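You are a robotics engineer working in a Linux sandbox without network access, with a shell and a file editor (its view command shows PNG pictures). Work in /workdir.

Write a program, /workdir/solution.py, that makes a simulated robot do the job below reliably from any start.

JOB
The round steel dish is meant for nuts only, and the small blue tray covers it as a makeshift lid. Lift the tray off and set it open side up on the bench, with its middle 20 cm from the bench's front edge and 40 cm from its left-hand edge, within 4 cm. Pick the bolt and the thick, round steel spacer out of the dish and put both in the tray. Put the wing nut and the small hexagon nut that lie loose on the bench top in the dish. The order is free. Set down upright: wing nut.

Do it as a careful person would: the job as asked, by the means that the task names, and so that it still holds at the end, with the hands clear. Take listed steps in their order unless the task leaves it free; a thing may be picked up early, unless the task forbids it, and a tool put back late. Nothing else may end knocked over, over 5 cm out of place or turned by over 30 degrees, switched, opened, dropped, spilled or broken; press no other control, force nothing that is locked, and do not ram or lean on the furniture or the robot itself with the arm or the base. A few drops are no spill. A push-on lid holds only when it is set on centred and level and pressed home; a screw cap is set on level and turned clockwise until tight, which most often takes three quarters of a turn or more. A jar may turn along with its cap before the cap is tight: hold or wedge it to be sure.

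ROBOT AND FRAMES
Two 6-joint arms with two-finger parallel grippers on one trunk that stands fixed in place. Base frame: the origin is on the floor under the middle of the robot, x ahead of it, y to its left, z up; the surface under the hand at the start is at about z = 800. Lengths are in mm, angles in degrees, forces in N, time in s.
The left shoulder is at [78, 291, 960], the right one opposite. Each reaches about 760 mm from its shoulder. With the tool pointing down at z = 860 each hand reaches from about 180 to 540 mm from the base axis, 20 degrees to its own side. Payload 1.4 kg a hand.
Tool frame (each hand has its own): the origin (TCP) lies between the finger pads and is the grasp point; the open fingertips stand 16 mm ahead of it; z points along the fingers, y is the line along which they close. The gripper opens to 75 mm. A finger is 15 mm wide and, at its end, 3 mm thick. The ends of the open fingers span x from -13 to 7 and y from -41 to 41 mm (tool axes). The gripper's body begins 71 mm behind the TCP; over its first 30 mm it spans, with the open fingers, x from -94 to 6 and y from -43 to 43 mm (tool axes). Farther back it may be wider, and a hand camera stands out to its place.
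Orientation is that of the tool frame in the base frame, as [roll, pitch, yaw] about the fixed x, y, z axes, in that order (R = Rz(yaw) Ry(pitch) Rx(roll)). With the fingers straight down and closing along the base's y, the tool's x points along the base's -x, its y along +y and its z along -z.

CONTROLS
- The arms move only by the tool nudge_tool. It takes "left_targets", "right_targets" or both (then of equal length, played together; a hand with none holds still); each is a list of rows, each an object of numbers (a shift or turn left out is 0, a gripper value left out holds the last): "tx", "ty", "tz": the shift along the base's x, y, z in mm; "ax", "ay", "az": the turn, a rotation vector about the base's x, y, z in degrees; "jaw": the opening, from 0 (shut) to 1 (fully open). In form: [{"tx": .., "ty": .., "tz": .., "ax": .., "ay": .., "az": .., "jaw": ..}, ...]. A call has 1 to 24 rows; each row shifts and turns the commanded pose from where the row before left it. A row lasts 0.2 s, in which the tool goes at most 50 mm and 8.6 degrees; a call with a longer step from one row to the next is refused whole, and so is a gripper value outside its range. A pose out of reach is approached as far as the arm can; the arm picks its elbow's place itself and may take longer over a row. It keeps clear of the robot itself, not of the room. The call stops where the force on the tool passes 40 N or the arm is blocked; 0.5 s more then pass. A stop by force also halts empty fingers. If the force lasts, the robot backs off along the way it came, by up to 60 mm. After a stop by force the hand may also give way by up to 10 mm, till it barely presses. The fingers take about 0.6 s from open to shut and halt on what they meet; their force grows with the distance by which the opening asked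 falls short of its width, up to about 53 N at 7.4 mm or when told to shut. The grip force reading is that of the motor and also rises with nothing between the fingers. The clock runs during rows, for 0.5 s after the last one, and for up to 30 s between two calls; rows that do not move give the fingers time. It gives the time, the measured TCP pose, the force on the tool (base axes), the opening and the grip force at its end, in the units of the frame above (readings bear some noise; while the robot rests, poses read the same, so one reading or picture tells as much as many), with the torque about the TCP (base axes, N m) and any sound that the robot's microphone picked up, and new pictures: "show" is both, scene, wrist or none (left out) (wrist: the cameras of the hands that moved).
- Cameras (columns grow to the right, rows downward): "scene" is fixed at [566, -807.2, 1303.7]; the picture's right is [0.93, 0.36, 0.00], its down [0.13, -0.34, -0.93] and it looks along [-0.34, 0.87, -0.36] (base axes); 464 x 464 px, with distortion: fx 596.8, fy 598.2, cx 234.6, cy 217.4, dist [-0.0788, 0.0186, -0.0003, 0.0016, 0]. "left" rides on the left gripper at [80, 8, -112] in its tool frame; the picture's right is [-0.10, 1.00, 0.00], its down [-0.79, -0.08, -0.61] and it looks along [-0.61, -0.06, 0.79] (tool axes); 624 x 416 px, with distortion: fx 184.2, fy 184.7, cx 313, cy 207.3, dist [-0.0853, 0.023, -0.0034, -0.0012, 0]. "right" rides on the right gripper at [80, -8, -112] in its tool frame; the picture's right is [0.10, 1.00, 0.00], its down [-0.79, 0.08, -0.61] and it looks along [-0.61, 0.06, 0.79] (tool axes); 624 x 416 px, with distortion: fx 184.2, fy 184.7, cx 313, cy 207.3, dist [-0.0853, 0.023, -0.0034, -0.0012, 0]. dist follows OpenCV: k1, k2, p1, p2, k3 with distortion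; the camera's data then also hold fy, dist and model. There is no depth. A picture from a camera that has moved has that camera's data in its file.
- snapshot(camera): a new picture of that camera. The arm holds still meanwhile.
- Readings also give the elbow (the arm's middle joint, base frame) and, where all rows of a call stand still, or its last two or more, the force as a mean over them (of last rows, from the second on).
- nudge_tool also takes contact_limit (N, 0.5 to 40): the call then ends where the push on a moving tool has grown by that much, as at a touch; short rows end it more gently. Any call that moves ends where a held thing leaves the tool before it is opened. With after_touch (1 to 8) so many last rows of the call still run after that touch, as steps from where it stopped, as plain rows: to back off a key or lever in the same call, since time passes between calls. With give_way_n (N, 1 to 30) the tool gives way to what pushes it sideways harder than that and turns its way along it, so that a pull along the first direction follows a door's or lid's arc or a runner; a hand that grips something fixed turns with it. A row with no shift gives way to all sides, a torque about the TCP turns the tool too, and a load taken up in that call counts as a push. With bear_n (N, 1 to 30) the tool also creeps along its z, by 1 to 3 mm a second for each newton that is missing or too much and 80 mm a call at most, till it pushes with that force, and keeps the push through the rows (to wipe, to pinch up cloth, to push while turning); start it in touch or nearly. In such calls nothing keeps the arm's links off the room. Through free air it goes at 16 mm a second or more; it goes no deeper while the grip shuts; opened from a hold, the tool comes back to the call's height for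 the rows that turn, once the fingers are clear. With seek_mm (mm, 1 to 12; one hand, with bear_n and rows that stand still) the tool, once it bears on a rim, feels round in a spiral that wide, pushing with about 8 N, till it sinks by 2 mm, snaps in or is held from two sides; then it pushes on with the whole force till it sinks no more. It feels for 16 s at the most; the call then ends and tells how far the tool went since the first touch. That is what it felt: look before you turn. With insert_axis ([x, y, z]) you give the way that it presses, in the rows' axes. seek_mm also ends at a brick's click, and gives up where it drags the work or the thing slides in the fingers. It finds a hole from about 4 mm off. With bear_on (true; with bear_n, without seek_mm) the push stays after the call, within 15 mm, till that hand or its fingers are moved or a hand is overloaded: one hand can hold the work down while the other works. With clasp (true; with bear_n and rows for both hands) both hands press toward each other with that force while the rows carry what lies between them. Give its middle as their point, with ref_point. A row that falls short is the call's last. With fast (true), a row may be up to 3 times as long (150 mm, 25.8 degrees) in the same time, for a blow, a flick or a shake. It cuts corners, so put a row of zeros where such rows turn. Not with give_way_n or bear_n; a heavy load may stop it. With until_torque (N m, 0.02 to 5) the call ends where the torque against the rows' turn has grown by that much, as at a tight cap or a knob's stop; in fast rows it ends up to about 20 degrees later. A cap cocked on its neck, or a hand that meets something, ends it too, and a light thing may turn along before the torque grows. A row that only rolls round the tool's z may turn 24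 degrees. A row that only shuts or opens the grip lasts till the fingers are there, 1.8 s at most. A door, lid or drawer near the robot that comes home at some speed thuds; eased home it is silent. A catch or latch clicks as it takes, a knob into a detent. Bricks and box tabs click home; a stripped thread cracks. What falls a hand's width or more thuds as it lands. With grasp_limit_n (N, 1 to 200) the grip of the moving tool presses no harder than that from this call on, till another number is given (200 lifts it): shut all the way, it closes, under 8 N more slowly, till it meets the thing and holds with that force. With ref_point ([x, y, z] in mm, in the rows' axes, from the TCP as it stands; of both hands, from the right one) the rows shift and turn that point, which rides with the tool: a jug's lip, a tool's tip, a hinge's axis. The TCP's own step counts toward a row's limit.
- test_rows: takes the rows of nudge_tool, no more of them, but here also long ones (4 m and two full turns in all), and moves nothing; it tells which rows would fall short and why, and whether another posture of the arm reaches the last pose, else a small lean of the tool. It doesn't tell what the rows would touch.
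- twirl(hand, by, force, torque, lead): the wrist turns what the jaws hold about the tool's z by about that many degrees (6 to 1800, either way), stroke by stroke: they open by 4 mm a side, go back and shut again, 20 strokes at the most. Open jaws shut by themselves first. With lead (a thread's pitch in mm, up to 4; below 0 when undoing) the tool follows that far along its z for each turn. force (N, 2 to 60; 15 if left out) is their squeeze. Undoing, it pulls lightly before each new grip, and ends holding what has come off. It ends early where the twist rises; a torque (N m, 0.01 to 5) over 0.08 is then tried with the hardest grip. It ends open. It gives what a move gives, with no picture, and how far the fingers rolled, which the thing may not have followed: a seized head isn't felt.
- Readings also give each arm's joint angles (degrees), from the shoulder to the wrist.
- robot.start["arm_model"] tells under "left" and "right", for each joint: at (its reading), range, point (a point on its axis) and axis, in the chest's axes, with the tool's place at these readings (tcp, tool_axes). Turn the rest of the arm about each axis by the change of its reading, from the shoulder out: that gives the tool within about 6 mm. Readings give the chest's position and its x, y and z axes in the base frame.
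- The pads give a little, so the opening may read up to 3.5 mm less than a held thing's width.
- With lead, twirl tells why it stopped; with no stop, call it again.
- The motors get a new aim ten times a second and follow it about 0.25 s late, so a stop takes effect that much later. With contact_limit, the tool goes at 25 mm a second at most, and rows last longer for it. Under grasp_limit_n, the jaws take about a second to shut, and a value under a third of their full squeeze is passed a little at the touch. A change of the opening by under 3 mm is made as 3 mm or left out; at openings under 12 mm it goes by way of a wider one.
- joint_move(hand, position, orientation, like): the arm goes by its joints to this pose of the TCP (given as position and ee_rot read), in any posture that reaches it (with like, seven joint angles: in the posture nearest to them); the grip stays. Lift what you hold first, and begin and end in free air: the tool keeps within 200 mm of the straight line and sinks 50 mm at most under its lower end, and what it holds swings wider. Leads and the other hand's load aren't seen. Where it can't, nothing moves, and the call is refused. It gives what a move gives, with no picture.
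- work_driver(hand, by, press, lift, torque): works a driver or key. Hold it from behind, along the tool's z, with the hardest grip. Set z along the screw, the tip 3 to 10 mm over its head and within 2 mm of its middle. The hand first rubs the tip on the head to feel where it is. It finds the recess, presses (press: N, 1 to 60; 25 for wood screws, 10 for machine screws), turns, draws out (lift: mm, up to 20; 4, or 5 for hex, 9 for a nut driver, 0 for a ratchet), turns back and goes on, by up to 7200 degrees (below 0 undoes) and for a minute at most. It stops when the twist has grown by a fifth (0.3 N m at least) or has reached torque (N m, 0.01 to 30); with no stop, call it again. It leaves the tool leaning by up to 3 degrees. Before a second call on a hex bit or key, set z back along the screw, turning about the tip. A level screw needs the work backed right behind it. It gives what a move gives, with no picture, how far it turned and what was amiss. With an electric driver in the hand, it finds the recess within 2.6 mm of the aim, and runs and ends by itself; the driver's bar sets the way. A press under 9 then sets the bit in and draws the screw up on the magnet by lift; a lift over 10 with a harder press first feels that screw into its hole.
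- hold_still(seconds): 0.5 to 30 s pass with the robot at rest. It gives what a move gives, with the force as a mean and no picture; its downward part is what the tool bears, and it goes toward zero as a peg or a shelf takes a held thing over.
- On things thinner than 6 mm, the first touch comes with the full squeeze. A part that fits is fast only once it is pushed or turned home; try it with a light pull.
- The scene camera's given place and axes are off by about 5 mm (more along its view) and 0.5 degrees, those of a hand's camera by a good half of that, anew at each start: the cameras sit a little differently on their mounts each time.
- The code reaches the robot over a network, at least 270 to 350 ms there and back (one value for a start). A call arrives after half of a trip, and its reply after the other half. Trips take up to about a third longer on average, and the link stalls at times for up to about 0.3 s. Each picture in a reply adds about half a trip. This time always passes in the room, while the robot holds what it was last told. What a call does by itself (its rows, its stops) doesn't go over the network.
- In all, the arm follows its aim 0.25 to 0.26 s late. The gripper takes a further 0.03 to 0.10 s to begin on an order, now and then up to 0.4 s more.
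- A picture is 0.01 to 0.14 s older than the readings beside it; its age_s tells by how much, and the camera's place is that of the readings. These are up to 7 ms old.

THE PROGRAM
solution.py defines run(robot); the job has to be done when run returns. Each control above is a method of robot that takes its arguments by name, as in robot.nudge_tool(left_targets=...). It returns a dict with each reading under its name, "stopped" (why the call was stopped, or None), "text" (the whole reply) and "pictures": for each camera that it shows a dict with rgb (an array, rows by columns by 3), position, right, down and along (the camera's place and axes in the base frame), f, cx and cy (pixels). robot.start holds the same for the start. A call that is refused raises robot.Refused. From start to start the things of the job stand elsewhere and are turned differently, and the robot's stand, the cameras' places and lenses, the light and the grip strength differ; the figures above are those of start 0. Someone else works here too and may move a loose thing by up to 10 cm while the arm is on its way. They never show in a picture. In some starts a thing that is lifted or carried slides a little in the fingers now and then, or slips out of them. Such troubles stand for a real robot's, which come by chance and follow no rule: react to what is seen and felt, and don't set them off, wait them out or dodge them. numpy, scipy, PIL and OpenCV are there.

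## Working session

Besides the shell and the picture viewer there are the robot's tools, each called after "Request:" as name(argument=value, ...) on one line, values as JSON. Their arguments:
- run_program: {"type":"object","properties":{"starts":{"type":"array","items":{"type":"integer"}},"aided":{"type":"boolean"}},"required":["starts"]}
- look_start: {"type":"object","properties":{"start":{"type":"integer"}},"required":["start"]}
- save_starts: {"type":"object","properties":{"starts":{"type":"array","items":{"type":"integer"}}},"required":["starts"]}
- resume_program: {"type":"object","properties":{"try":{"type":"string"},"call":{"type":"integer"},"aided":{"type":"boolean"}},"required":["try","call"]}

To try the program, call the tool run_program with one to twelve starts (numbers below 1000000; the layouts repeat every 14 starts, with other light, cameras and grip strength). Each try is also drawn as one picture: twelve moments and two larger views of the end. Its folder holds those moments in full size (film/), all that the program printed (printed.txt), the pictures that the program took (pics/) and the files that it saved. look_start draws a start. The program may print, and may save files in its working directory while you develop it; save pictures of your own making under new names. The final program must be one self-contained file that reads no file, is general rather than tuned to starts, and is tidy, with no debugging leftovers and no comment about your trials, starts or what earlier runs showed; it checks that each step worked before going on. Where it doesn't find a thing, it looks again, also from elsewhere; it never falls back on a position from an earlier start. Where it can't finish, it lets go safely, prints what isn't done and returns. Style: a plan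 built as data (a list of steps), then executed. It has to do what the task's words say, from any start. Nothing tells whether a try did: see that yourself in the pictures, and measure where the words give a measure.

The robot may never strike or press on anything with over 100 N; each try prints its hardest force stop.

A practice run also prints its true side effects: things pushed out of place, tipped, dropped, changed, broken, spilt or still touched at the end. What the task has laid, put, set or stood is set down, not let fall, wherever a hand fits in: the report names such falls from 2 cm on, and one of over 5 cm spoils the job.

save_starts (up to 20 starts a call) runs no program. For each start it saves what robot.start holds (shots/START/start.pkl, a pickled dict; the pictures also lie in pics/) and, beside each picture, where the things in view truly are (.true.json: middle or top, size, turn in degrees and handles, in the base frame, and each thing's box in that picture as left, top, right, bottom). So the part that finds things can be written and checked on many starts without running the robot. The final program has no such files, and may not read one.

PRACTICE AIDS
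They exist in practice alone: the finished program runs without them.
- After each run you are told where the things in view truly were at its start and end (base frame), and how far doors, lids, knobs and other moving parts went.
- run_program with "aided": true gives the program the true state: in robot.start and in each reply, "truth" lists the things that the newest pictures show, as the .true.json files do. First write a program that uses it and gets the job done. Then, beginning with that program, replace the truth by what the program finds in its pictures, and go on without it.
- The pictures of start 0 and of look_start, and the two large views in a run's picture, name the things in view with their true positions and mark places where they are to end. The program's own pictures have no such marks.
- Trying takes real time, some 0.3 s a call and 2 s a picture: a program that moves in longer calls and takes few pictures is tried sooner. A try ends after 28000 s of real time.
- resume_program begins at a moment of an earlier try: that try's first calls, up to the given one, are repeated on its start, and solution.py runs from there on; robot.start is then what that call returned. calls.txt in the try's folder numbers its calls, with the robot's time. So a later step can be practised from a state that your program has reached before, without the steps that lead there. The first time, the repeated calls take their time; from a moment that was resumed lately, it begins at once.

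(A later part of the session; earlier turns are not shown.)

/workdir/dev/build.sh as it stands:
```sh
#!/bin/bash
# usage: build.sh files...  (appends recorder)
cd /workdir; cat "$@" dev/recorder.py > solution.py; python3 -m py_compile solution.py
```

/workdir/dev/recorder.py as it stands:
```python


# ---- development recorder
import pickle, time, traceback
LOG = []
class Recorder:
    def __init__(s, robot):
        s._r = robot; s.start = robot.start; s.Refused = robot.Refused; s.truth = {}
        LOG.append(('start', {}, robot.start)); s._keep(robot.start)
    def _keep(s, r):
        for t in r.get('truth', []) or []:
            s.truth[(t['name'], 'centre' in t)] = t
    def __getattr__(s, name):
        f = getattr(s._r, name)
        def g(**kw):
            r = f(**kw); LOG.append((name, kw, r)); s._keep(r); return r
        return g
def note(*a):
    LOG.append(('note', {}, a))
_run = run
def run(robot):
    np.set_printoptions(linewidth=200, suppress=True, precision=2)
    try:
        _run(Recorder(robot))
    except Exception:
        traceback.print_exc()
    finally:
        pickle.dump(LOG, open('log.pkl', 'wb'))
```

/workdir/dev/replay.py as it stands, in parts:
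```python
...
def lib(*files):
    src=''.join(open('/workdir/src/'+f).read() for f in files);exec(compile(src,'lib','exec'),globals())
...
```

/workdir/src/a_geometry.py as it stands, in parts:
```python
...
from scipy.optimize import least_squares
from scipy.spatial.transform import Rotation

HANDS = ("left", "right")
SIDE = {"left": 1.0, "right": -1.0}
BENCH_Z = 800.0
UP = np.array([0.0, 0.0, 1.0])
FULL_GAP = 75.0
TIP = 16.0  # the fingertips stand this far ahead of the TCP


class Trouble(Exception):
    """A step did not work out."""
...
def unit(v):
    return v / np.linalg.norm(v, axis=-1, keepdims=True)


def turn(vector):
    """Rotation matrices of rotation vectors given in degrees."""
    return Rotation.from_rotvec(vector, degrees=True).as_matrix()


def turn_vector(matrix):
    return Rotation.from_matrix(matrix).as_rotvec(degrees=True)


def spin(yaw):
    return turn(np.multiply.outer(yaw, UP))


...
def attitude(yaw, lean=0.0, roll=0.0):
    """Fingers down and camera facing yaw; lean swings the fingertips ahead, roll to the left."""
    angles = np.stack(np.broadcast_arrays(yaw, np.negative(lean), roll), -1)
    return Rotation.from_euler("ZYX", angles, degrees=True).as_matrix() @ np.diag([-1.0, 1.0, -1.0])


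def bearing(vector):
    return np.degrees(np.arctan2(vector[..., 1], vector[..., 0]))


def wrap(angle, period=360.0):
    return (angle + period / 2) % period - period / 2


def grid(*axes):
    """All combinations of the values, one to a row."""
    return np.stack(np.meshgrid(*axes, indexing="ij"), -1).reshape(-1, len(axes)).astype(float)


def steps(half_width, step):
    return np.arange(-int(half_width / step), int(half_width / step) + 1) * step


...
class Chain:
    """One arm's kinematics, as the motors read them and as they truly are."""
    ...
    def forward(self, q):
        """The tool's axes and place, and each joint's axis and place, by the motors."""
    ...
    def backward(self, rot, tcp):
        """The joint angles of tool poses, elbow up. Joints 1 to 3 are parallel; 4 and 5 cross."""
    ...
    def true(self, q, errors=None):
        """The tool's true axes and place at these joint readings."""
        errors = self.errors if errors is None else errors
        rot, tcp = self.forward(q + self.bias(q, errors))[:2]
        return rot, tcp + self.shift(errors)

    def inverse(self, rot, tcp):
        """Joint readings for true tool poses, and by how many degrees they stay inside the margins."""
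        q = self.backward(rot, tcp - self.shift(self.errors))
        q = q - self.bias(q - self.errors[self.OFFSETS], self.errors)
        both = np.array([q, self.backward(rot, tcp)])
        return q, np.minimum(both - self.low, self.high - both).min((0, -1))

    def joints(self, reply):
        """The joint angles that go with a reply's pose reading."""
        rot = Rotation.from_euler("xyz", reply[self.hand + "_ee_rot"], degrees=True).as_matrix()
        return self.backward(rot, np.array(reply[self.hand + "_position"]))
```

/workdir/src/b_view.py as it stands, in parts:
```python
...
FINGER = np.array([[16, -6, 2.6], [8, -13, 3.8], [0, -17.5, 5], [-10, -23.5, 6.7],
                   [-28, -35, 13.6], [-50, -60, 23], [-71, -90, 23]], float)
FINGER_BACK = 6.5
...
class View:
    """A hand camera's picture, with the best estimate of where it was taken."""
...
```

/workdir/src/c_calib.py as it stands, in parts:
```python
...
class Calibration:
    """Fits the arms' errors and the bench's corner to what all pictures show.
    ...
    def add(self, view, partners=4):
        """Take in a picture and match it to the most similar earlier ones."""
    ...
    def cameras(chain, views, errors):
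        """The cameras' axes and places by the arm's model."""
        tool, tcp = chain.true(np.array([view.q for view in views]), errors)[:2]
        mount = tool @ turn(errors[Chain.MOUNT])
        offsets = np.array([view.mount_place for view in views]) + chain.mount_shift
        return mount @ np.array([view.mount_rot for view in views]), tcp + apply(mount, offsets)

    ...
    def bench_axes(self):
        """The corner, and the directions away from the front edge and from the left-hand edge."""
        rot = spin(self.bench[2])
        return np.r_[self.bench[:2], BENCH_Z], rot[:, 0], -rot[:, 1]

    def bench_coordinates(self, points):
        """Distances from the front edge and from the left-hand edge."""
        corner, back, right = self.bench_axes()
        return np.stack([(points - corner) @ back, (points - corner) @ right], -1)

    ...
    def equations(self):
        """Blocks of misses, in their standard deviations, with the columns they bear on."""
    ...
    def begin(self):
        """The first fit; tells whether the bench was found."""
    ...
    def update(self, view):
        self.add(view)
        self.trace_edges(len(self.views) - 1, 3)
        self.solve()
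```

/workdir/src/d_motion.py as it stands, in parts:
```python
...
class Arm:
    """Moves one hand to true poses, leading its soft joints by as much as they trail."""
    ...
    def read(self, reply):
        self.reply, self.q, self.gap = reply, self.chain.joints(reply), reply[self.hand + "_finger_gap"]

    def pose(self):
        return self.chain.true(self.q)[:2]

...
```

```bash
cd /workdir; cat > src/e_things.py <<'E'
# ---------------------------------------------------------------- the things


def ring(radius, z, sides=20):
    return spin(np.arange(sides) * 360 / sides + 180 / sides)[..., 0] * radius + z * UP


def oblong(length, width, corner, z):
    """A rectangle with rounded corners."""
    arc = ring(corner, z, 16)
    return arc + np.sign(arc) * [length / 2 - corner, width / 2 - corner, 0]


def along(corners, spacing):
    """Evenly spread points on a closed polygon, and its direction at each."""
    ways = np.roll(corners, -1, 0) - corners
    ends = np.cumsum(np.linalg.norm(ways, axis=1))
    lengths = np.arange(spacing / 2, ends[-1], spacing)
    sides = np.searchsorted(ends, lengths)
    tangents = unit(ways)[sides]
    return corners[sides] + ways[sides] - tangents * (ends[sides] - lengths)[:, None], tangents


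class Shape:
    """Points on the edges of convex lumps and of openings in their tops, with the faces beside each."""

    def __init__(self, lumps, openings=(), spacing=1.3, rot=np.eye(3)):
        hulls, rows = [ConvexHull(lump) for lump in lumps], []
        for hull in hulls:
            normals = hull.equations[:, :3]
            for face, k in itertools.product(range(len(normals)), range(3)):
                other = hull.neighbors[face, k]
                if face < other and normals[face] @ normals[other] < 0.9999:
                    a, b = hull.points[np.delete(hull.simplices[face], k)]
                    count = max(1, round(np.linalg.norm(b - a) / spacing))
                    points = a + np.outer(np.arange(0.5, count) / count, b - a)
                    for lump in hulls:
                        points = points[(points @ lump.equations[:, :3].T + lump.equations[:, 3]).max(1) > -0.01]
                    rows += [(point, (b - a) / count, normals[face], normals[other]) for point in points]
        for opening in openings:
            rows += [(point, spacing * tangent, UP, -UP) for point, tangent in zip(*along(opening, spacing))]
        self.points, self.pieces, self.faces, self.other_faces = np.moveaxis(np.array(rows) @ rot.T, 1, 0)
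        self.points = self.points - self.points[:, 2].min() * UP


@dataclass(frozen=True)
class Grip:
    """A way to take a thing, in the thing's own frame."""

    at: tuple  # between the fingertips' lowest corners
    width: float
    headings: tuple  # of the hand
    cost: float = 0.0


@dataclass(eq=False)
class Kind:
    """What a thing is like, in one way of lying."""

    name: str
    shape: Shape
    period: float  # a turn that leaves it looking the same
    grips: list = field(default_factory=list)
    rolls: tuple = (0, -7, 7, -14, 14)
    walls: np.ndarray = None  # of a container
    floor: float = 0.0  # its height above the foot
    spots: np.ndarray = None  # where things may lie in it


@dataclass
class Thing:
    """A thing where it was seen: the middle of its foot and its turn."""

    kind: Kind
    place: np.ndarray
    yaw: float
    score: float = 0.0

    def world(self, points):
        return self.place + np.asarray(points) @ spin(self.yaw).T

    def solid(self):
        return self.world(self.kind.shape.points if self.kind.walls is None else self.kind.walls)


def disc(radius, step):
    points = grid(steps(radius, step), steps(radius, step), [0])
    return points[np.linalg.norm(points, axis=1) <= radius]


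def wing(side):
    outline = np.array([[4, 1.5], [12, 6], [18, 12.5], [19, 16.5], [17.5, 18.8], [14, 18.3], [4, 9]])
    return np.array([[side * x, y, z] for x, z in outline for y in (-1.2, 1.2)])


ROUND = tuple(range(0, 360, 15))
LYING = turn([0, 90, 0])

DISH = Kind("dish", Shape([np.r_[ring(52, 0, 60), ring(75, 42, 60)]], [ring(52, 14, 60)], 5), 0, floor=14,
            walls=np.concatenate([ring(r, min(42, 14 + (r - 49) * 1.25), 240) for r in np.arange(49, 76, 1.5)]),
            spots=disc(33, 8))
TRAY = Kind("tray", Shape([np.r_[oblong(124, 64, 5, 0), oblong(130, 70, 7, 16)]], [oblong(124, 64, 4, 16)], 4), 180,
            grips=[Grip((x, y, 6), 3, (0, 180), abs(x) / 4) for x in steps(40, 20) for y in (-33.5, 33.5)]
            + [Grip((x, 0, 6), 3, (90, 270), 8) for x in (-63.5, 63.5)],
            rolls=(0,), floor=3, spots=grid(steps(42, 6), steps(6, 6), [0]),
            walls=np.concatenate([along(oblong(130 - d, 70 - d, 6, 16), 1.5)[0] for d in (0, 4, 8, 11)]))
BOLT = Kind("bolt", Shape([np.r_[ring(5, -29), ring(5, 22)], np.r_[ring(9.8, 22, 6), ring(9.8, 29, 6)]], rot=LYING), 360,
            [Grip((x, 0, 1.5), 10, (0, 180), abs(x - 3) / 2) for x in (3, -5, -13)])
SPACER = Kind("spacer", Shape([np.r_[ring(11, 0), ring(11, 15)]], [ring(5.2, 15)]), 0, [Grip((0, 0, 2), 22, ROUND)])
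HEX_NUT = Kind("hexagon nut", Shape([np.r_[ring(9.3, 0, 6), ring(9.3, 8, 6)]], [ring(4.2, 8)], rot=spin(30)), 60,
               [Grip((0, 0, 0.5), 16, ROUND[::4])])
WING_NUT = Kind("wing nut", Shape([np.r_[ring(7, 0), ring(5.8, 9)], wing(1), wing(-1)], [ring(3, 9)]), 180,
                [Grip((0, 0, 0.5), 12, (0, 180)), Grip((0, 0, 0.5), 14, (-15, 15, 165, 195), 12)])


E
cat > src/g_plan.py <<'E'
# ---------------------------------------------------------------- planning

LEANS = np.arange(0.0, 36, 5)
CARRY_Z = 854.0  # what is carried clears the dish's rim at this height
CROSS_Z = 876.0  # the empty hand clears everything on the bench at this height
PAD = np.array([0.0, 0.0, 12.0])  # the part of the fingers that takes things


def hand_points(gap):
    """Points on the fingers, the gripper's body and its camera, in the tool frame."""
    z = np.r_[TIP, 13, 9, 4, -2, -10, -19, -28, -40, -55]
    front, thickness = (np.interp(-z, -FINGER[:, 0], FINGER[:, k]) for k in (1, 2))
    fingers = [np.c_[FINGER_BACK + part * (front - FINGER_BACK), side * (gap / 2 + (1 - part) * thickness), z]
               for side in (-1, 1) for part in (0, 0.5, 1)]
    body, camera = grid([-94, -45, 6], [-43, 0, 43], [-71]), grid([58, 102], [-28, 28], [-92, -132])
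    return np.concatenate(fingers + [body, camera])


def lowest(rot, tcp, points):
    return tcp[..., 2] + (rot[..., 2, :] @ points.T).min(-1)


class Room:
    """Tells how far points are, sideways, from whatever stands as high as they are."""

    CORNER, CELL, SIZE = np.array([0, -640, BENCH_Z]), np.array([2, 2, 4]), np.array([440, 640, 24])
    STAND = (168, 872)  # how far ahead and how high the robot's own stand reaches

    def __init__(self, tops, calibration):
        floor = grid(*(self.CORNER[k] + self.CELL[k] * np.arange(self.SIZE[k]) for k in (0, 1)), [BENCH_Z])
        depth, inward = calibration.bench_coordinates(floor).T
        unsurveyed = (depth > 470) | ((depth > 380) & (inward < -50))
        heights = np.select([unsurveyed, floor[:, 0] < self.STAND[0]], [np.inf, self.STAND[1]]).reshape(self.SIZE[:2])
        np.maximum.at(heights, self.cells(tops)[:2], tops[:, 2] + 2)
        levels = self.CORNER[2] + self.CELL[2] * np.arange(self.SIZE[2])
        self.free = np.stack([cv2.distanceTransform((heights < z).astype(np.uint8), cv2.DIST_L2, 5) for z in levels], -1)

    def cells(self, points):
        return tuple(np.moveaxis(((points - self.CORNER) / self.CELL).round().astype(int).clip(0, self.SIZE - 1), -1, 0))

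    def strain(self, chain, rot, tcp, points, rise, wanted=9.0):
        """What these poses cost, for crowding the points of the hand and for nearing the joints' ends."""
        margin = np.minimum(chain.inverse(rot, tcp)[1], chain.inverse(rot, tcp + rise[..., None] * UP)[1])
        cost, ok = np.full(len(tcp), np.inf), margin > 0
        clearance = self.CELL[0] * self.free[self.cells(tcp[ok, None] + points @ rot[ok].swapaxes(1, 2))].min(1) - 1
        cost[ok] = np.where(clearance < 1, np.inf, 1.5 * (6 - margin[ok]).clip(0) + 80 * (1 - clearance / wanted).clip(0) ** 2)
        return cost


@dataclass
class Grasp:
    """A pose of a hand at a thing."""

    arm: Arm
    thing: Thing
    grip: Grip
    gap: float
    rot: np.ndarray
    tcp: np.ndarray
    cost: float

    def q(self, rise=0.0):
        return self.arm.chain.inverse(self.rot, self.tcp + rise * UP)[0]

    def load(self):
        """Points on the thing, in the tool frame."""
        points = self.thing.world(self.thing.kind.shape.points)
        return (points[::1 + len(points) // 80] - self.tcp) @ self.rot


def grasps(arms, thing, room):
    """All ways to take a thing and lift it, the best first."""
    found = []
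    for arm, grip, (spare, penalty) in itertools.product(arms, thing.kind.grips, ((20, 0), (13, 6), (7, 25))):
        heading, lean, roll = grid(grip.headings, LEANS, thing.kind.rolls).T
        rot, gap, at = attitude(thing.yaw + heading, lean, roll), grip.width + spare, thing.world(grip.at)
        points = hand_points(gap)
        tcp = at - rot @ PAD
        tcp[:, 2] += at[2] - lowest(rot, tcp, points)
        rise = np.full(len(tcp), max(CARRY_Z - thing.place[2], 22))
        cost = room.strain(arm.chain, rot, tcp, points, rise) + grip.cost + penalty + 0.7 * lean + 2 * np.abs(roll)
        cost += 0.04 * np.abs(arm.chain.inverse(rot, tcp)[0] - arm.q).sum(1)
        found += [Grasp(arm, thing, grip, gap, rot[k], tcp[k], cost[k]) for k in np.flatnonzero(np.isfinite(cost))]
    return sorted(found, key=lambda grasp: grasp.cost)


def best_drop(grasp, spots, costs, room):
    """The grasp, turned and shifted so as to set its thing down on the best of the spots."""
    index, angle = grid(np.arange(len(spots)), steps(170, 10)).T
    index, thing = index.astype(int), grasp.thing
    rot, tcp = spin(angle) @ grasp.rot, spots[index] + spin(angle) @ (grasp.tcp - thing.place)
    gap = grasp.grip.width + 11
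    points = np.r_[hand_points(gap), grasp.load()]
    wanted = 9.0 if thing.kind.walls is None else 20.0
    cost = room.strain(grasp.arm.chain, rot, tcp, points, CARRY_Z - spots[index, 2], wanted) + costs[index] + 0.06 * np.abs(angle)
    k = cost.argmin()
    return Grasp(grasp.arm, Thing(thing.kind, spots[index[k]], thing.yaw + angle[k]), grasp.grip, gap, rot[k], tcp[k], cost[k])


def best_transfer(arms, thing, spots, costs, room):
    """The grasp and the drop that cost least together, or None."""
    best, least, tried = None, np.inf, set()
    for grasp in grasps(arms, thing, room):
        if grasp.cost > least - 3:
            break
        key = (grasp.arm.hand, grasp.grip, thing.kind.period and tuple(grasp.rot[:2, 1].round(2)), tuple(grasp.rot[2].round(2)))
        if key not in tried:
            tried.add(key)
            drop = best_drop(grasp, spots, costs, room)
            if grasp.cost + drop.cost < least:
                best, least = (grasp, drop), grasp.cost + drop.cost
    return best


def vantage(arm, point, room, swing=0.0):
    """Joint readings from which the hand's camera sees the point well, and their cost."""
    heading = bearing(point - arm.chain.points[0]) + swing
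    aside, lean, off_axis, distance = grid(steps(45, 15), LEANS, np.arange(5, 46, 5), np.arange(170, 380, 20)).T
    rot = attitude(heading + aside, lean)
    sight = attitude(heading + aside, lean + off_axis)[..., 2]
    tcp = point - distance[:, None] * sight - rot @ CAMERA
    points = hand_points(FULL_GAP)
    cost = room.strain(arm.chain, rot, tcp, points, np.zeros(len(tcp)))
    cost += distance / 4 + (lean + off_axis) / 2 + (off_axis - 15).clip(0) + np.abs(aside) / 2
    cost[lowest(rot, tcp, points) < CROSS_Z] = np.inf
    k = cost.argmin()
    return arm.chain.inverse(rot[k], tcp[k])[0], cost[k]


E
python3 - <<'E'
s=open('/workdir/src/a_geometry.py').read()
s=s.replace("from scipy.spatial.transform","from scipy.spatial import ConvexHull\nfrom scipy.spatial.transform")
s=s.replace("TIP = 16.0  # the fingertips stand this far ahead of the TCP\n","TIP = 16.0  # the fingertips stand this far ahead of the TCP\nCAMERA = np.array([80.0, 0.0, -112.0])  # about where a hand's camera sits in the tool frame\n")
open('/workdir/src/a_geometry.py','w').write(s)
s=open('/workdir/src/d_motion.py').read()
s=s.replace("return self.chain.true(self.q)[:2]","return self.chain.true(self.q)")
open('/workdir/src/d_motion.py','w').write(s)
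s=open('/workdir/src/c_calib.py').read()
s=s.replace("errors)[:2]","errors)")
open('/workdir/src/c_calib.py','w').write(s)
E
cat > dev/t_plan.py <<'E'
from replay import *
import replay,json,types
replay.lib('d_motion.py','e_things.py','g_plan.py');globals().update({k:v for k,v in vars(replay).items() if k[0]!='_'})
off=float(sys.argv[1])
def desc(t):
    if t is None:return 'NONE'
    out=''
    for g in t:
        yaw,ml,roll=Rotation.from_matrix(g.rot@np.diag([-1,1,-1.])).as_euler('ZYX',degrees=True)
        out+=' [y%4.0f q4 %3.0f c%3.0f]'%(yaw,g.q()[2],g.cost)
    return '%s l%2.0f r%3.0f gap%2.0f'%(g.arm.hand[0],-ml,roll,t[0].gap)+out
for s in range(14):
    st=pickle.load(open(f'/workdir/shots/{s}/start.pkl','rb'));T={}
    for f in os.listdir(f'/workdir/shots/{s}/pics'):
        if f.endswith('.true.json'):
            j=json.load(open(f'/workdir/shots/{s}/pics/'+f));j=j['things'] if isinstance(j,dict) else j
            for t in j:T[(t['name'],'centre' in t)]=t
    arms=[Arm(types.SimpleNamespace(start=st),h) for h in HANDS]
    for a in arms:a.chain.errors[3]=off;a.q=np.array([-25,9,92,78,90,0.])
    cal=Calibration([]);top=T[('workbench top',False)]['top'];cal.bench=np.array([top[0]-260,top[1]+300,0.])
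    dc=np.array(T[('fuse tray',True)]['centre'])*[1,1,0]
    W={'dish':Thing(DISH,dc+800*UP,0),'tray':Thing(TRAY,dc+842*UP,90),'bolt':Thing(BOLT,dc+[0,20,814],90),'spacer':Thing(SPACER,dc+[0,-30,814],0)}
    for n,k in(('wing nut',WING_NUT),('nut',HEX_NUT)):
        if (n,True) in T:t=T[(n,True)];W[n]=Thing(k,np.array(t['centre'])*[1,1,0]+800*UP,t['yaw'])
    clutter=np.r_[ring(31,819,90)+dc+[100,170,0],np.linspace([158,-117,808],[167,20,818],80)+dc,grid(np.arange(152,186,2),np.arange(10,100,2),[831])+dc]
    corner,back,right=cal.bench_axes();goal=corner+200*back+400*right
    print(s,'dish',dc[:2],'goal',goal[:2]);t0=time.time()
    for n,dst in(('tray',None),('bolt','tray'),('spacer','tray'),('nut','dish'),('wing nut','dish')):
        if n not in W:continue
        room=Room(np.concatenate([clutter]+[t.solid() for k,t in W.items() if k!=n]),cal)
        if dst:d=W[dst];spots=d.world(d.kind.spots+d.kind.floor*UP);costs=0.3*np.abs(np.linalg.norm(d.kind.spots,axis=1)-24)
        else:o=disc(20,10);spots=goal+o;costs=0.6*np.linalg.norm(o,axis=1)
        t1=time.time();t=best_transfer(arms,W[n],spots,costs,room)
        print('    %-8s'%n,desc(t),'%.1fs'%(time.time()-t1),end=' ')
        if t:W[n]=t[1].thing;print((W[n].place-(W[dst].place if dst else goal))[:2].round(),round(W[n].yaw))
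        else:print()
E
cd dev; python3 t_plan.py 5
```

```text
0 dish [353.  70.] goal [390. -90.]
    tray     l l-0 r  0 gap23 [y -90 q4 101 c  7] [y-130 q4  63 c  2] 0.4s [0. 0.] 50
    bolt     l l-0 r  0 gap30 [y -90 q4 102 c  7] [y-150 q4  60 c  9] 0.2s [ 7. 18.] 30
    spacer   l l15 r  0 gap42 [y -90 q4 104 c 18] [y -70 q4  59 c  6] 0.2s [-19. -23.] 20
    nut      l l-0 r  0 gap36 [y -31 q4  98 c  5] [y -31 q4 101 c  0] 0.1s [-24.   8.] 29
    wing nut l l-0 r  0 gap32 [y -76 q4 137 c  8] [y -76 q4  90 c  0] 0.1s [  0. -24.] 104
1 dish [418. -30.] goal [ 490. -190.]
    tray     r l-0 r  0 gap23 [y  90 q4  76 c  7] [y  90 q4  92 c  0] 0.4s [0. 0.] 90
    bolt     r l-0 r  0 gap30 [y  90 q4  62 c  8] [y  90 q4  80 c  2] 0.1s [  6. -18.] 90
    spacer   r l-0 r  0 gap35 [y  90 q4  78 c 21] [y  90 q4  76 c  2] 0.2s [ 0. 30.] 0
    nut      l l-0 r  0 gap36 [y  41 q4  66 c  8] [y  41 q4  62 c  0] 0.1s [-16. -16.] -19
    wing nut l l-0 r  0 gap32 [y -83 q4  97 c  7] [y -93 q4  61 c  1] 0.1s [-8. 24.] -93
2 dish [424.  20.] goal [ 440. -140.]
    tray     r l-0 r  0 gap23 [y  90 q4  56 c 11] [y  90 q4  99 c  0] 0.4s [0. 0.] 90
    bolt     r l15 r  0 gap30 [y  90 q4  65 c 19] [y  90 q4  98 c  2] 0.3s [  6. -18.] 90
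    spacer   r l-0 r  0 gap35 [y  90 q4  60 c 22] [y  90 q4  84 c  6] 0.2s [ 0. 30.] 0
    nut      l l-0 r  0 gap36 [y -34 q4 111 c  5] [y -34 q4  69 c  0] 0.1s [-24.   8.] 146
    wing nut l l-0 r  0 gap32 [y  37 q4 125 c  8] [y  37 q4  63 c  0] 0.1s [24.  0.] 37
3 dish [434.  20.] goal [ 490. -140.]
    tray     r l 5 r  0 gap23 [y  90 q4  61 c 12] [y  90 q4  88 c  0] 0.4s [0. 0.] 90
    bolt     r l15 r  0 gap30 [y  90 q4  61 c 19] [y  90 q4  82 c  2] 0.3s [  6. -18.] 90
    spacer   r l 5 r  0 gap35 [y  90 q4  64 c 26] [y  90 q4  69 c  4] 0.2s [ 0. 36.] 0
    nut      l l-0 r  0 gap36 [y  -6 q4 102 c  6] [y  -6 q4  66 c  0] 0.1s [-24.   0.] -126
    wing nut l l-0 r  0 gap32 [y -10 q4 112 c  5] [y  -0 q4  64 c  1] 0.1s [ 0. 24.] 180
4 dish [373.  20.] goal [ 390. -140.]
    tray     r l-0 r  0 gap23 [y  90 q4  71 c  7] [y  90 q4 111 c  0] 0.4s [0. 0.] 90
    bolt     r l 5 r  0 gap30 [y  90 q4  66 c 12] [y  90 q4 107 c  2] 0.2s [  6. -18.] 90
    spacer   l l20 r  0 gap42 [y -90 q4  95 c 22] [y -90 q4  65 c  4] 0.2s [ 0. 36.] 0
    nut      l l-0 r  0 gap36 [y -24 q4 137 c  6] [y -24 q4  68 c  0] 0.1s [24.  0.] -24
    wing nut l l-0 r  0 gap32 [y  26 q4 141 c  9] [y  26 q4  90 c  0] 0.1s [ 0. 24.] -154
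5 dish [512.  20.] goal [ 440. -140.]
    tray     r l25 r -0 gap23 [y  90 q4  60 c 27] [y  90 q4 113 c  0] 0.4s [0. 0.] 90
    bolt     l l25 r  0 gap30 [y -90 q4  65 c 27] [y -60 q4  61 c  6] 0.1s [ 0. 24.] 120
    spacer   r l30 r -0 gap35 [y  90 q4  64 c 38] [y  90 q4 107 c  0] 0.2s [  0. -24.] 0
    nut      l l-0 r  0 gap36 [y -89 q4  79 c  8] [y-139 q4  59 c  7] 0.2s [-16.  16.] -199
    wing nut l l20 r -0 gap32 [y -31 q4 115 c 20] [y -31 q4  63 c  0] 0.3s [16. 16.] -31
6 dish [371.  70.] goal [390. -90.]
    tray     l l-0 r  0 gap23 [y -90 q4  97 c  7] [y-130 q4  63 c  2] 0.4s [0. 0.] 50
    bolt     l l-0 r  0 gap30 [y -90 q4  98 c  7] [y-150 q4  60 c  8] 0.2s [ 7. 18.] 30
    spacer   l l15 r  0 gap42 [y -90 q4 101 c 18] [y -70 q4  59 c  5] 0.2s [-19. -23.] 20
    nut      l l-0 r  0 gap36 [y -14 q4  66 c  6] [y -14 q4  96 c  0] 0.1s [-24.   0.] 106
    wing nut r l-0 r  0 gap32 [y 157 q4  79 c 10] [y 157 q4  60 c  0] 0.1s [ 0. 24.] -23
7 dish [403.  20.] goal [ 490. -140.]
    tray     r l-0 r  0 gap23 [y  90 q4  63 c  8] [y  90 q4  84 c  0] 0.4s [0. 0.] 90
    bolt     r l10 r  0 gap30 [y  90 q4  65 c 16] [y  90 q4  79 c  2] 0.2s [  6. -18.] 90
    spacer   r l-0 r  0 gap35 [y  90 q4  68 c 27] [y  90 q4  66 c  6] 0.3s [ 0. 30.] 0
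    nut      l l-0 r  0 gap36 [y -24 q4 101 c  5] [y -24 q4  76 c  0] 0.1s [-24.   8.] -84
    wing nut l l-0 r  0 gap32 [y  -3 q4  96 c  5] [y  -3 q4  62 c  0] 0.1s [  0. -24.] 177
8 dish [519.  20.] goal [ 440. -140.]
    tray     r l20 r -0 gap23 [y  -0 q4  60 c 30] [y  -0 q4 115 c  0] 0.4s [0. 0.] 90
    bolt     l l30 r  0 gap30 [y -90 q4  67 c 30] [y -80 q4  62 c  2] 0.1s [ 6. 18.] 100
    spacer   r l35 r  0 gap42 [y  90 q4  66 c 42] [y  90 q4 108 c  4] 0.3s [  0. -36.] 0
    nut      l l15 r  0 gap36 [y -42 q4 111 c 17] [y -42 q4  63 c  0] 0.3s [-24.   8.] 78
    wing nut r l20 r  0 gap32 [y  73 q4  81 c 22] [y  63 q4  62 c  2] 0.3s [-16. -24.] 63
9 dish [460.   5.] goal [ 440. -190.]
    tray     r l 5 r  0 gap23 [y  90 q4  56 c 15] [y  90 q4 108 c  0] 0.4s [0. 0.] 90
    bolt     r l20 r  0 gap30 [y  90 q4  63 c 23] [y  90 q4 104 c  2] 0.2s [  6. -18.] 90
    spacer   r l10 r  0 gap35 [y  90 q4  65 c 24] [y  90 q4  98 c  2] 0.2s [ 0. 30.] 0
    nut      l l-0 r  0 gap36 [y  68 q4  69 c  9] [y  68 q4  71 c  0] 0.1s [ 0. 24.] -112
    wing nut l l-0 r  0 gap32 [y -82 q4 118 c  7] [y-112 q4  62 c  2] 0.1s [-24.   0.] -112
10 dish [456.  20.] goal [ 540. -140.]
    tray     r l10 r  0 gap23 [y  90 q4  61 c 15] [y  90 q4  73 c  0] 0.4s [0. 0.] 90
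    bolt     r l20 r  0 gap30 [y  90 q4  60 c 25] [y  90 q4  69 c  2] 0.3s [ -6. -18.] 90
    spacer   r l20 r -0 gap35 [y  90 q4  75 c 30] [y  80 q4  64 c  7] 0.4s [ 0. 30.] -10
    nut      l l-0 r  0 gap36 [y  13 q4  76 c  6] [y  13 q4  61 c  0] 0.1s [-24.   0.] -47
    wing nut l l-0 r  0 gap32 [y  -0 q4 105 c  5] [y  30 q4  63 c  2] 0.1s [ 0. 24.] 210
11 dish [476.  20.] goal [ 390. -140.]
    tray     l l 5 r  0 gap23 [y  -0 q4  60 c 18] [y  30 q4  62 c  2] 0.4s [0. 0.] 120
    bolt     l l20 r  0 gap30 [y -90 q4  75 c 23] [y -80 q4  63 c  2] 0.2s [-9. 16.] 100
    spacer   l l30 r  0 gap42 [y -90 q4  74 c 30] [y -60 q4  62 c  6] 0.2s [ 15. -26.] 30
    nut      l l-0 r  0 gap36 [y   3 q4 101 c  5] [y  63 q4  66 c  4] 0.1s [ 0. 24.] -57
    wing nut l l-0 r  0 gap32 [y -94 q4 128 c  8] [y-114 q4  62 c  1] 0.1s [-24.   0.] 66
12 dish [512.  70.] goal [390. -90.]
    tray     l l 5 r  0 gap23 [y -90 q4  59 c 12] [y-120 q4  63 c  2] 0.4s [0. 0.] 60
    bolt     l l15 r  0 gap30 [y -90 q4  65 c 19] [y-100 q4  63 c  2] 0.1s [ 9. 16.] 80
    spacer   l l30 r  0 gap42 [y -90 q4  69 c 30] [y-120 q4  63 c  6] 0.2s [-15. -26.] -30
    nut      l l20 r  0 gap36 [y -54 q4  70 c 22] [y -54 q4  70 c  0] 0.1s [  0. -24.] -114
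    wing nut l l-0 r  0 gap32 [y -33 q4 100 c  5] [y-113 q4  63 c  5] 0.1s [-24.   0.] 67
13 dish [553.  70.] goal [490. -90.]
    tray     l l30 r  0 gap23 [y -90 q4  66 c 30] [y -80 q4  65 c  1] 0.4s [0. 0.] 100
    bolt     l l35 r  0 gap30 [y -90 q4  62 c 37] [y -90 q4  66 c  2] 0.2s [-9. 17.] 90
    spacer   l l35 r  0 gap35 [y -75 q4  68 c 40] [y -35 q4  62 c  8] 0.2s [  5. -30.] 40
    nut      l l15 r -0 gap36 [y   3 q4  86 c 16] [y -17 q4  61 c  5] 0.3s [-24.   8.] -77
    wing nut l l 5 r-14 gap25 [y  17 q4  70 c 44] [y  47 q4  63 c  2] 0.1s [ 8. 24.] -133
```

```bash
cd /workdir; cat > src/d_motion.py <<'E'
# ---------------------------------------------------------------- motion


def lowest(rot, tcp, points):
    """The height of the lowest of these points of the tool frame."""
    return tcp[..., 2] + (rot[..., 2, :] @ points.T).min(-1)


class Arm:
    """Moves one hand to true poses, leading its soft joints by as much as they trail."""

    LAG = np.array([0.2, 0.6, 0.35, 0.25, 0.3, 0.3])  # each joint's trail through friction
    ROW_KEYS = ("tx", "ty", "tz", "ax", "ay", "az")

    def __init__(self, robot, hand):
        self.robot, self.hand, self.chain = robot, hand, Chain(robot.start, hand)
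        self.read(robot.start)
        self.aim = self.q

    def read(self, reply):
        self.reply, self.q, self.gap = reply, self.chain.joints(reply), reply[self.hand + "_finger_gap"]

    def pose(self):
        return self.chain.true(self.q)

    def stance(self, reach, inward, z, yaw, lean):
        """Joint angles for a pose given about the arm's base, mirrored for the two arms."""
        side = SIDE[self.hand]
        tcp = self.chain.points[0] * [1, 1, 0] + reach * spin(-side * inward)[:, 0] + z * UP
        return self.chain.backward(attitude(side * (yaw - inward), lean), tcp)

    def call(self, rows, **options):
        self.read(self.robot.nudge_tool(**{self.hand + "_targets": rows}, **options))
        if self.reply["stopped"]:
            self.aim = self.q
            raise Trouble(self.reply["stopped"])

    def rows(self, aim, pace):
        """Rows from the command to the aim. They are short where a stretched arm would fall behind."""
        for count in itertools.count(1):
            line = np.linspace(self.aim, aim, count + 1)
            rot, tcp = self.chain.forward(line)[:2]
            shifts, turns = np.diff(tcp, axis=0), turn_vector(rot[1:] @ rot[:-1].swapaxes(1, 2))
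            drifts = np.diff(self.chain.backward(*self.chain.true(line)) - line, axis=0)
            if count > 40 or all(np.linalg.norm(changes, axis=1).max() <= most for changes, most
                                 in ((shifts, pace), (turns, min(8, 1 + pace / 4)), (drifts, 1))):
                return [dict(zip(self.ROW_KEYS, row)) for row in np.c_[shifts, turns].tolist()]

    def drive(self, aims, pace, gap=None):
        """Take the command through these joint angles."""
        rows = []
        for aim in aims:
            rows += self.rows(aim, pace)
            self.aim = aim
        if gap is not None:
            rows[0]["jaw"] = gap / FULL_GAP
        for first in range(0, len(rows), 24):
            self.call(rows[first:first + 24])

    def go(self, path, pace=30, gap=None, free=True):
        """Pass through these joint readings. In free air, what the arm misses shows where its command is."""
        leads = np.clip(np.diff([self.q] + list(path), axis=0) / 0.15, -1, 1) * self.LAG
        self.drive(np.array(path) + leads, pace, gap)
        if free:
            excess = self.aim - self.q - leads[-1]
            self.aim = self.aim - excess * (0.8 if np.abs(excess).max() > 2.5 else 0.25)

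    def settle(self, q, within=1.2):
        """Correct what is left of the way to these joint readings."""
        for _ in range(3):
            if np.linalg.norm(self.chain.forward(q)[1] - self.chain.forward(self.q)[1]) < within:
                break
            miss, trail = q - self.q, self.aim - self.q
            way = np.clip(miss / 0.15, -1, 1)
            self.drive([q + way * np.where(trail * way > 0.7 * self.LAG, np.abs(trail), 0.8 * self.LAG)], 3)

    def raised(self, q, points, height):
        """Joint readings with the points at this height or above, leaning outward if need be."""
        rot, tcp = self.chain.true(q)
        tip, axis = tcp + TIP * rot[:, 2], unit(np.cross(tcp - self.chain.points[0], UP))
        rot = turn(np.outer(np.arange(0.0, 40, 3), axis)) @ rot
        tcp = tip - TIP * rot[..., 2]
        tcp[:, 2] += (height - lowest(rot, tcp, points)).clip(0)
        options, margins = self.chain.inverse(rot, tcp)
        return options[margins.clip(None, -1).argmax()]

    def travel(self, q, points, height, **options):
        """Rise till the points are at this height, cross over and come down to these joint readings."""
        ends = self.raised(self.q, points, height), self.raised(q, points, height)
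        rot, tcp = self.chain.true(np.linspace(*ends, 2 + int(np.abs(ends[1] - ends[0]).max() / 15)))
        tcp[:, 2] += (height - lowest(rot, tcp, points)).clip(0)
        self.go([*self.chain.inverse(rot, tcp)[0], q], **options)

    def grip(self, gap):
        self.call([{"jaw": gap / FULL_GAP}])

    def look(self):
        pictures = self.robot.snapshot(camera=self.hand)["pictures"]
        return View({**self.reply, "pictures": pictures}, self.chain)


E
python3 - <<'E'
s=open('/workdir/src/g_plan.py').read()
s=s.replace('''def lowest(rot, tcp, points):
    return tcp[..., 2] + (rot[..., 2, :] @ points.T).min(-1)


''','')
open('/workdir/src/g_plan.py','w').write(s)
s=open('/workdir/src/e_things.py').read()
s=s.replace("14 + (r - 49) * 1.25), 240) for r in np.arange(49, 76, 1.5)","14 + (r - 48) * 1.2), 240) for r in np.arange(49, 76, 1.5)")
s+='''KINDS = {kind.name: [kind] for kind in (DISH, TRAY, BOLT, SPACER, HEX_NUT, WING_NUT)}


'''
s=s.replace("12)])\n\n\nKINDS","12)])\nKINDS")
open('/workdir/src/e_things.py','w').write(s)
E
cat > src/h_job.py <<'E'
# ---------------------------------------------------------------- the job


@dataclass(frozen=True)
class Step:
    """Take a thing and set it down in a container, or on the bench at a mark."""

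    thing: str
    into: str = None
    mark: tuple = None  # from the bench's front edge and from its left-hand edge

    def __str__(self):
        return f"the {self.thing} into the {self.into}" if self.into else f"the {self.thing} onto the bench"


PLAN = [
    Step("tray", mark=(200, 400)),
    Step("bolt", into="tray"),
    Step("spacer", into="tray"),
    Step("hexagon nut", into="dish"),
    Step("wing nut", into="dish"),
]

# Stances: reach, degrees inward, height, the camera's turn outward and the lean.
PARK = (270, -25, 990, 0, 0)
SURVEY = [(280, 20, 990, 20, 0), (260, 30, 970, 30, 0), (380, 25, 930, -70, 0),
          (380, 25, 930, 60, 0), (490, 20, 930, 0, 25), (260, 25, 930, 25, 0)]
HOVER = 28.0  # the last look at a thing is taken from this far above the grasp
ATTEMPTS = 4


class Job:
    def __init__(self, robot):
        self.arms = [Arm(robot, hand) for hand in HANDS]
        self.arm = None  # the one over the bench
        self.calibration = Calibration([arm.chain for arm in self.arms])
        self.things, self.clutter = {}, np.zeros((0, 3))

    # ------------------------------------------------------------ moving and looking

    def room(self, without=None):
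        solids = [thing.solid() for name, thing in self.things.items() if name != without]
        return Room(np.concatenate([self.clutter] + solids), self.calibration)

    def park(self):
        if self.arm:
            self.arm.travel(self.arm.stance(*PARK), hand_points(FULL_GAP), CROSS_Z + 20, gap=FULL_GAP)
        self.arm = None

    def bring(self, arm, q, gap):
        """Bring an empty hand to these joint readings, with the other one out of the way."""
        if arm is not self.arm:
            self.park()
        self.arm = arm
        arm.travel(q, hand_points(FULL_GAP), CROSS_Z, gap=gap)

    def look(self):
        view = self.arm.look()
        self.calibration.update(view)
        return view

    def inspect(self, point, swings=(-30, 30)):
        """Pictures of a place from several sides."""
        room, views = self.room(), []
        for swing in swings:
            options = [(*vantage(arm, point, room, swing), arm) for arm in self.arms]
            q, cost, arm = min(options, key=lambda option: option[1] - 25 * (option[2] is self.arm))
            if np.isfinite(cost):
                self.bring(arm, q, FULL_GAP)
                views.append(self.look())
        return views

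    def survey(self):
        """Look over the bench with both hands, and learn the arms' errors from the pictures."""
        for arm in self.arms:
            arm.go([arm.stance(*PARK)], gap=FULL_GAP)
        for arm in self.arms:
            for stance in SURVEY:
                arm.go([arm.stance(*stance)], pace=25)
                arm.call([{"tx": 0.0}] * 2)
                self.calibration.add(arm.look(), partners=12)
            arm.go([arm.stance(*SURVEY[0]), arm.stance(*PARK)])
        if not self.calibration.begin():
            raise Trouble("the bench's corner is not in sight")
        for name in ("tray", "dish", "wing nut", "hexagon nut"):
            self.spot(name, self.calibration.views)

    def seek(self, name):
        """Look for a thing where it was last seen, in the dish and the tray, and then all over the bench."""
        corner, back, right = self.calibration.bench_axes()
        places = [self.things[known].place for known in dict.fromkeys((name, "dish", "tray")) if known in self.things]
        places += [corner + depth * back + inward * right for depth in (100, 270) for inward in (100, 300, 500)]
        self.things.pop(name, None)
        for place in places:
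            if self.spot(name, self.inspect(place), place, 170):
                return
        raise Trouble(f"the {name} is not in sight")

    # ------------------------------------------------------------ picking and placing

    def target(self, step):
        if step.into:
            return self.things[step.into].place
        corner, back, right = self.calibration.bench_axes()
        return corner + step.mark[0] * back + step.mark[1] * right

    def spots(self, step):
        """Where the thing may be set down, and what each spot costs."""
        if step.into:
            container = self.things[step.into]
            offsets = container.kind.spots
            leaves_room = 0.3 * np.abs(np.linalg.norm(offsets, axis=1) - 24)
            return container.world(offsets + container.kind.floor * UP), leaves_room
        offsets = disc(18, 6)
        return self.target(step) + offsets, 0.8 * np.linalg.norm(offsets, axis=1)

    def is_done(self, step):
        thing = self.things.get(step.thing)
        if thing is None or thing.kind is not KINDS[step.thing][0]:
            return False
        if step.into:
            return step.into in self.things and self.things[step.into].holds(thing.place)
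        return np.linalg.norm(thing.place - self.target(step)) < 30

    def pick(self, step):
        """Hover over the thing till a look from there confirms it, then take it."""
        name, hovering = step.thing, False
        for _ in range(6):
            transfer = best_transfer(self.arms, self.things[name], *self.spots(step), self.room(without=name))
            if transfer is None:
                raise Trouble(f"there is no clear way to move {step}")
            grasp = transfer[0]
            if hovering and grasp.arm is self.arm and grasp.is_below(*self.arm.pose()):
                break
            self.bring(grasp.arm, grasp.q(HOVER), grasp.gap)
            hovering = self.spot(name, [self.look()], grasp.thing.place, 15)
            if not hovering:
                self.seek(name)
        else:
            raise Trouble(f"the {name} does not stay where it is seen")
        arm = self.arm
        arm.go([grasp.q(HOVER - 5)], pace=8, gap=grasp.gap)
        arm.settle(grasp.q(HOVER - 5))
        arm.go([grasp.q()], pace=5, free=False)
        arm.grip(0)
        self.check_hold(grasp)
        return grasp

    def check_hold(self, grasp):
        if not max(0.6, grasp.grip.width - 5) < self.arm.gap < grasp.grip.width + 4:
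            raise Trouble(f"the fingers do not hold the {grasp.thing.kind.name}")

    def place(self, step, grasp):
        """Carry the held thing over its spot, look once more, set it down and let go."""
        arm, name = self.arm, step.thing
        points = np.r_[hand_points(grasp.gap), grasp.load()]
        arm.go([grasp.q(20)], pace=5)
        self.check_hold(grasp)
        drop = None
        for _ in range(3):
            new = best_drop(grasp, *self.spots(step), self.room(without=name), drop)
            if not np.isfinite(new.cost):
                raise Trouble(f"there is no room for {step}")
            settled, drop = drop is not None and np.linalg.norm(new.tcp - drop.tcp) < 12, new
            if settled:
                break
            arm.travel(drop.q(CARRY_Z - drop.thing.place[2]), points, CARRY_Z, pace=20)
            self.check_hold(grasp)
            if step.into:
                self.spot(step.into, [self.look()], self.target(step), 120)
        arm.go([drop.q(20)], pace=10)
        arm.settle(drop.q(20), within=2)
        arm.go([drop.q(-3)], pace=4, free=False)
        self.check_hold(grasp)
        arm.grip(drop.gap)
        self.things[name] = drop.thing
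        arm.go([drop.q(HOVER + 10)], pace=8)

    def let_go(self):
        """Open the fingers a little and lift them clear."""
        arm = self.arm
        arm.grip(min(FULL_GAP, arm.gap + 12))
        arm.go([arm.raised(arm.q, hand_points(arm.gap), CARRY_Z + 10)], pace=8)

    def carry_out(self, step):
        for _ in range(ATTEMPTS):
            for name in filter(None, (step.into, step.thing)):
                if name not in self.things:
                    self.seek(name)
            if self.is_done(step):
                return
            try:
                self.place(step, self.pick(step))
                if not self.spot(step.thing, [self.look()], self.things[step.thing].place, 15):
                    self.seek(step.thing)
            except Trouble as trouble:
                print(f"Moving {step}: {trouble}")
                self.let_go()
                self.seek(step.thing)

    def review(self, plan):
        """Look at everything again, and tell which steps do not hold."""
        for container in ("tray", "dish"):
            views = self.inspect(self.things[container].place)
            for name in [container] + [step.thing for step in plan if step.into == container]:
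                if name not in self.things or not self.spot(name, views, self.things[name].place, 15):
                    self.seek(name)
        return [step for step in plan if not self.is_done(step)]


def run(robot):
    job = JOB(robot)
    job.survey()
    undone = PLAN
    for _ in range(2):
        for step in undone:
            job.carry_out(step)
        undone = job.review(PLAN)
        if not undone:
            break
    job.park()
    print("Not done:", *undone) if undone else print("All done.")
E
python3 - <<'E'
s=open('/workdir/src/g_plan.py').read()
s=s.replace('''    def load(self):''','''    def is_below(self, rot, tcp):
        """Whether a hand in this pose hovers over the grasp."""
        return np.linalg.norm((tcp - self.tcp)[:2]) < 12 and np.linalg.norm(turn_vector(rot @ self.rot.T)) < 17

    def load(self):''')
s=s.replace("def best_drop(grasp, spots, costs, room):","def best_drop(grasp, spots, costs, room, near=None):")
s=s.replace('''    k = cost.argmin()
    return Grasp(grasp.arm''','''    if near is not None:
        cost += np.linalg.norm(tcp - near.tcp, axis=1).clip(0, 30) / 3 + np.linalg.norm(rot - near.rot, axis=(1, 2)) * 10
    k = cost.argmin()
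    return Grasp(grasp.arm''')
open('/workdir/src/g_plan.py','w').write(s)
s=open('/workdir/src/e_things.py').read()
s=s.replace('''    def solid(self):''','''    def holds(self, point):
        """Whether the point lies on this container's floor."""
        local = (point - self.place) @ spin(self.yaw)
        return abs(local[2] - self.kind.floor) < 2 and np.linalg.norm(self.kind.spots[:, :2] - local[:2], axis=1).min() < 23

    def solid(self):''')
open('/workdir/src/e_things.py','w').write(s)
E
cat > dev/stub.py <<'E'


TRUE_NAME={'tray':'fuse tray','dish':'steel parts dish','bolt':'bolt','spacer':'steel spacer','hexagon nut':'nut','wing nut':'wing nut'}
class JOB(Job):
    def __init__(s,robot):
        super().__init__(robot);s.robot=robot
    def spot(s,name,views,near=None,radius=None):
        T=s.robot.truth;note('spot',name,len(views),near,radius)
        if (TRUE_NAME[name],True) not in T:return False
        t=T[(TRUE_NAME[name],True)];top=T[('workbench top',False)]['top'];corner,back,right=s.calibration.bench_axes()
        p=corner+np.c_[back,-right,UP]@(np.r_[t['centre'][:2],t['foot_top_z'][0]]-[top[0]-260,top[1]+300,800])
        if near is not None and np.linalg.norm((p-near)[:2])>radius:print('  not near',name,t);return False
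        if t['tilt']>3:print('  tilted',t)
        yaw=t['yaw']
        if name=='bolt':yaw=min((yaw,yaw+180),key=lambda y:abs(wrap(y-(s.things['bolt'].yaw if 'bolt' in s.things else 90))))
        s.things[name]=Thing(KINDS[name][0],p,yaw);return True
    def pick(s,step):
        g=super().pick(step);print(step,g.arm.hand,Rotation.from_matrix(g.rot@np.diag([-1,1,-1.])).as_euler('ZYX',degrees=True).round(),'gap',s.arm.gap,'miss',s.arm.pose()[1]-g.tcp,'t',s.arm.reply['time_s']);return g
E
dev/build.sh src/a_geometry.py src/b_view.py src/c_calib.py src/d_motion.py src/e_things.py src/g_plan.py src/h_job.py dev/stub.py
```

```text
(no output)
```

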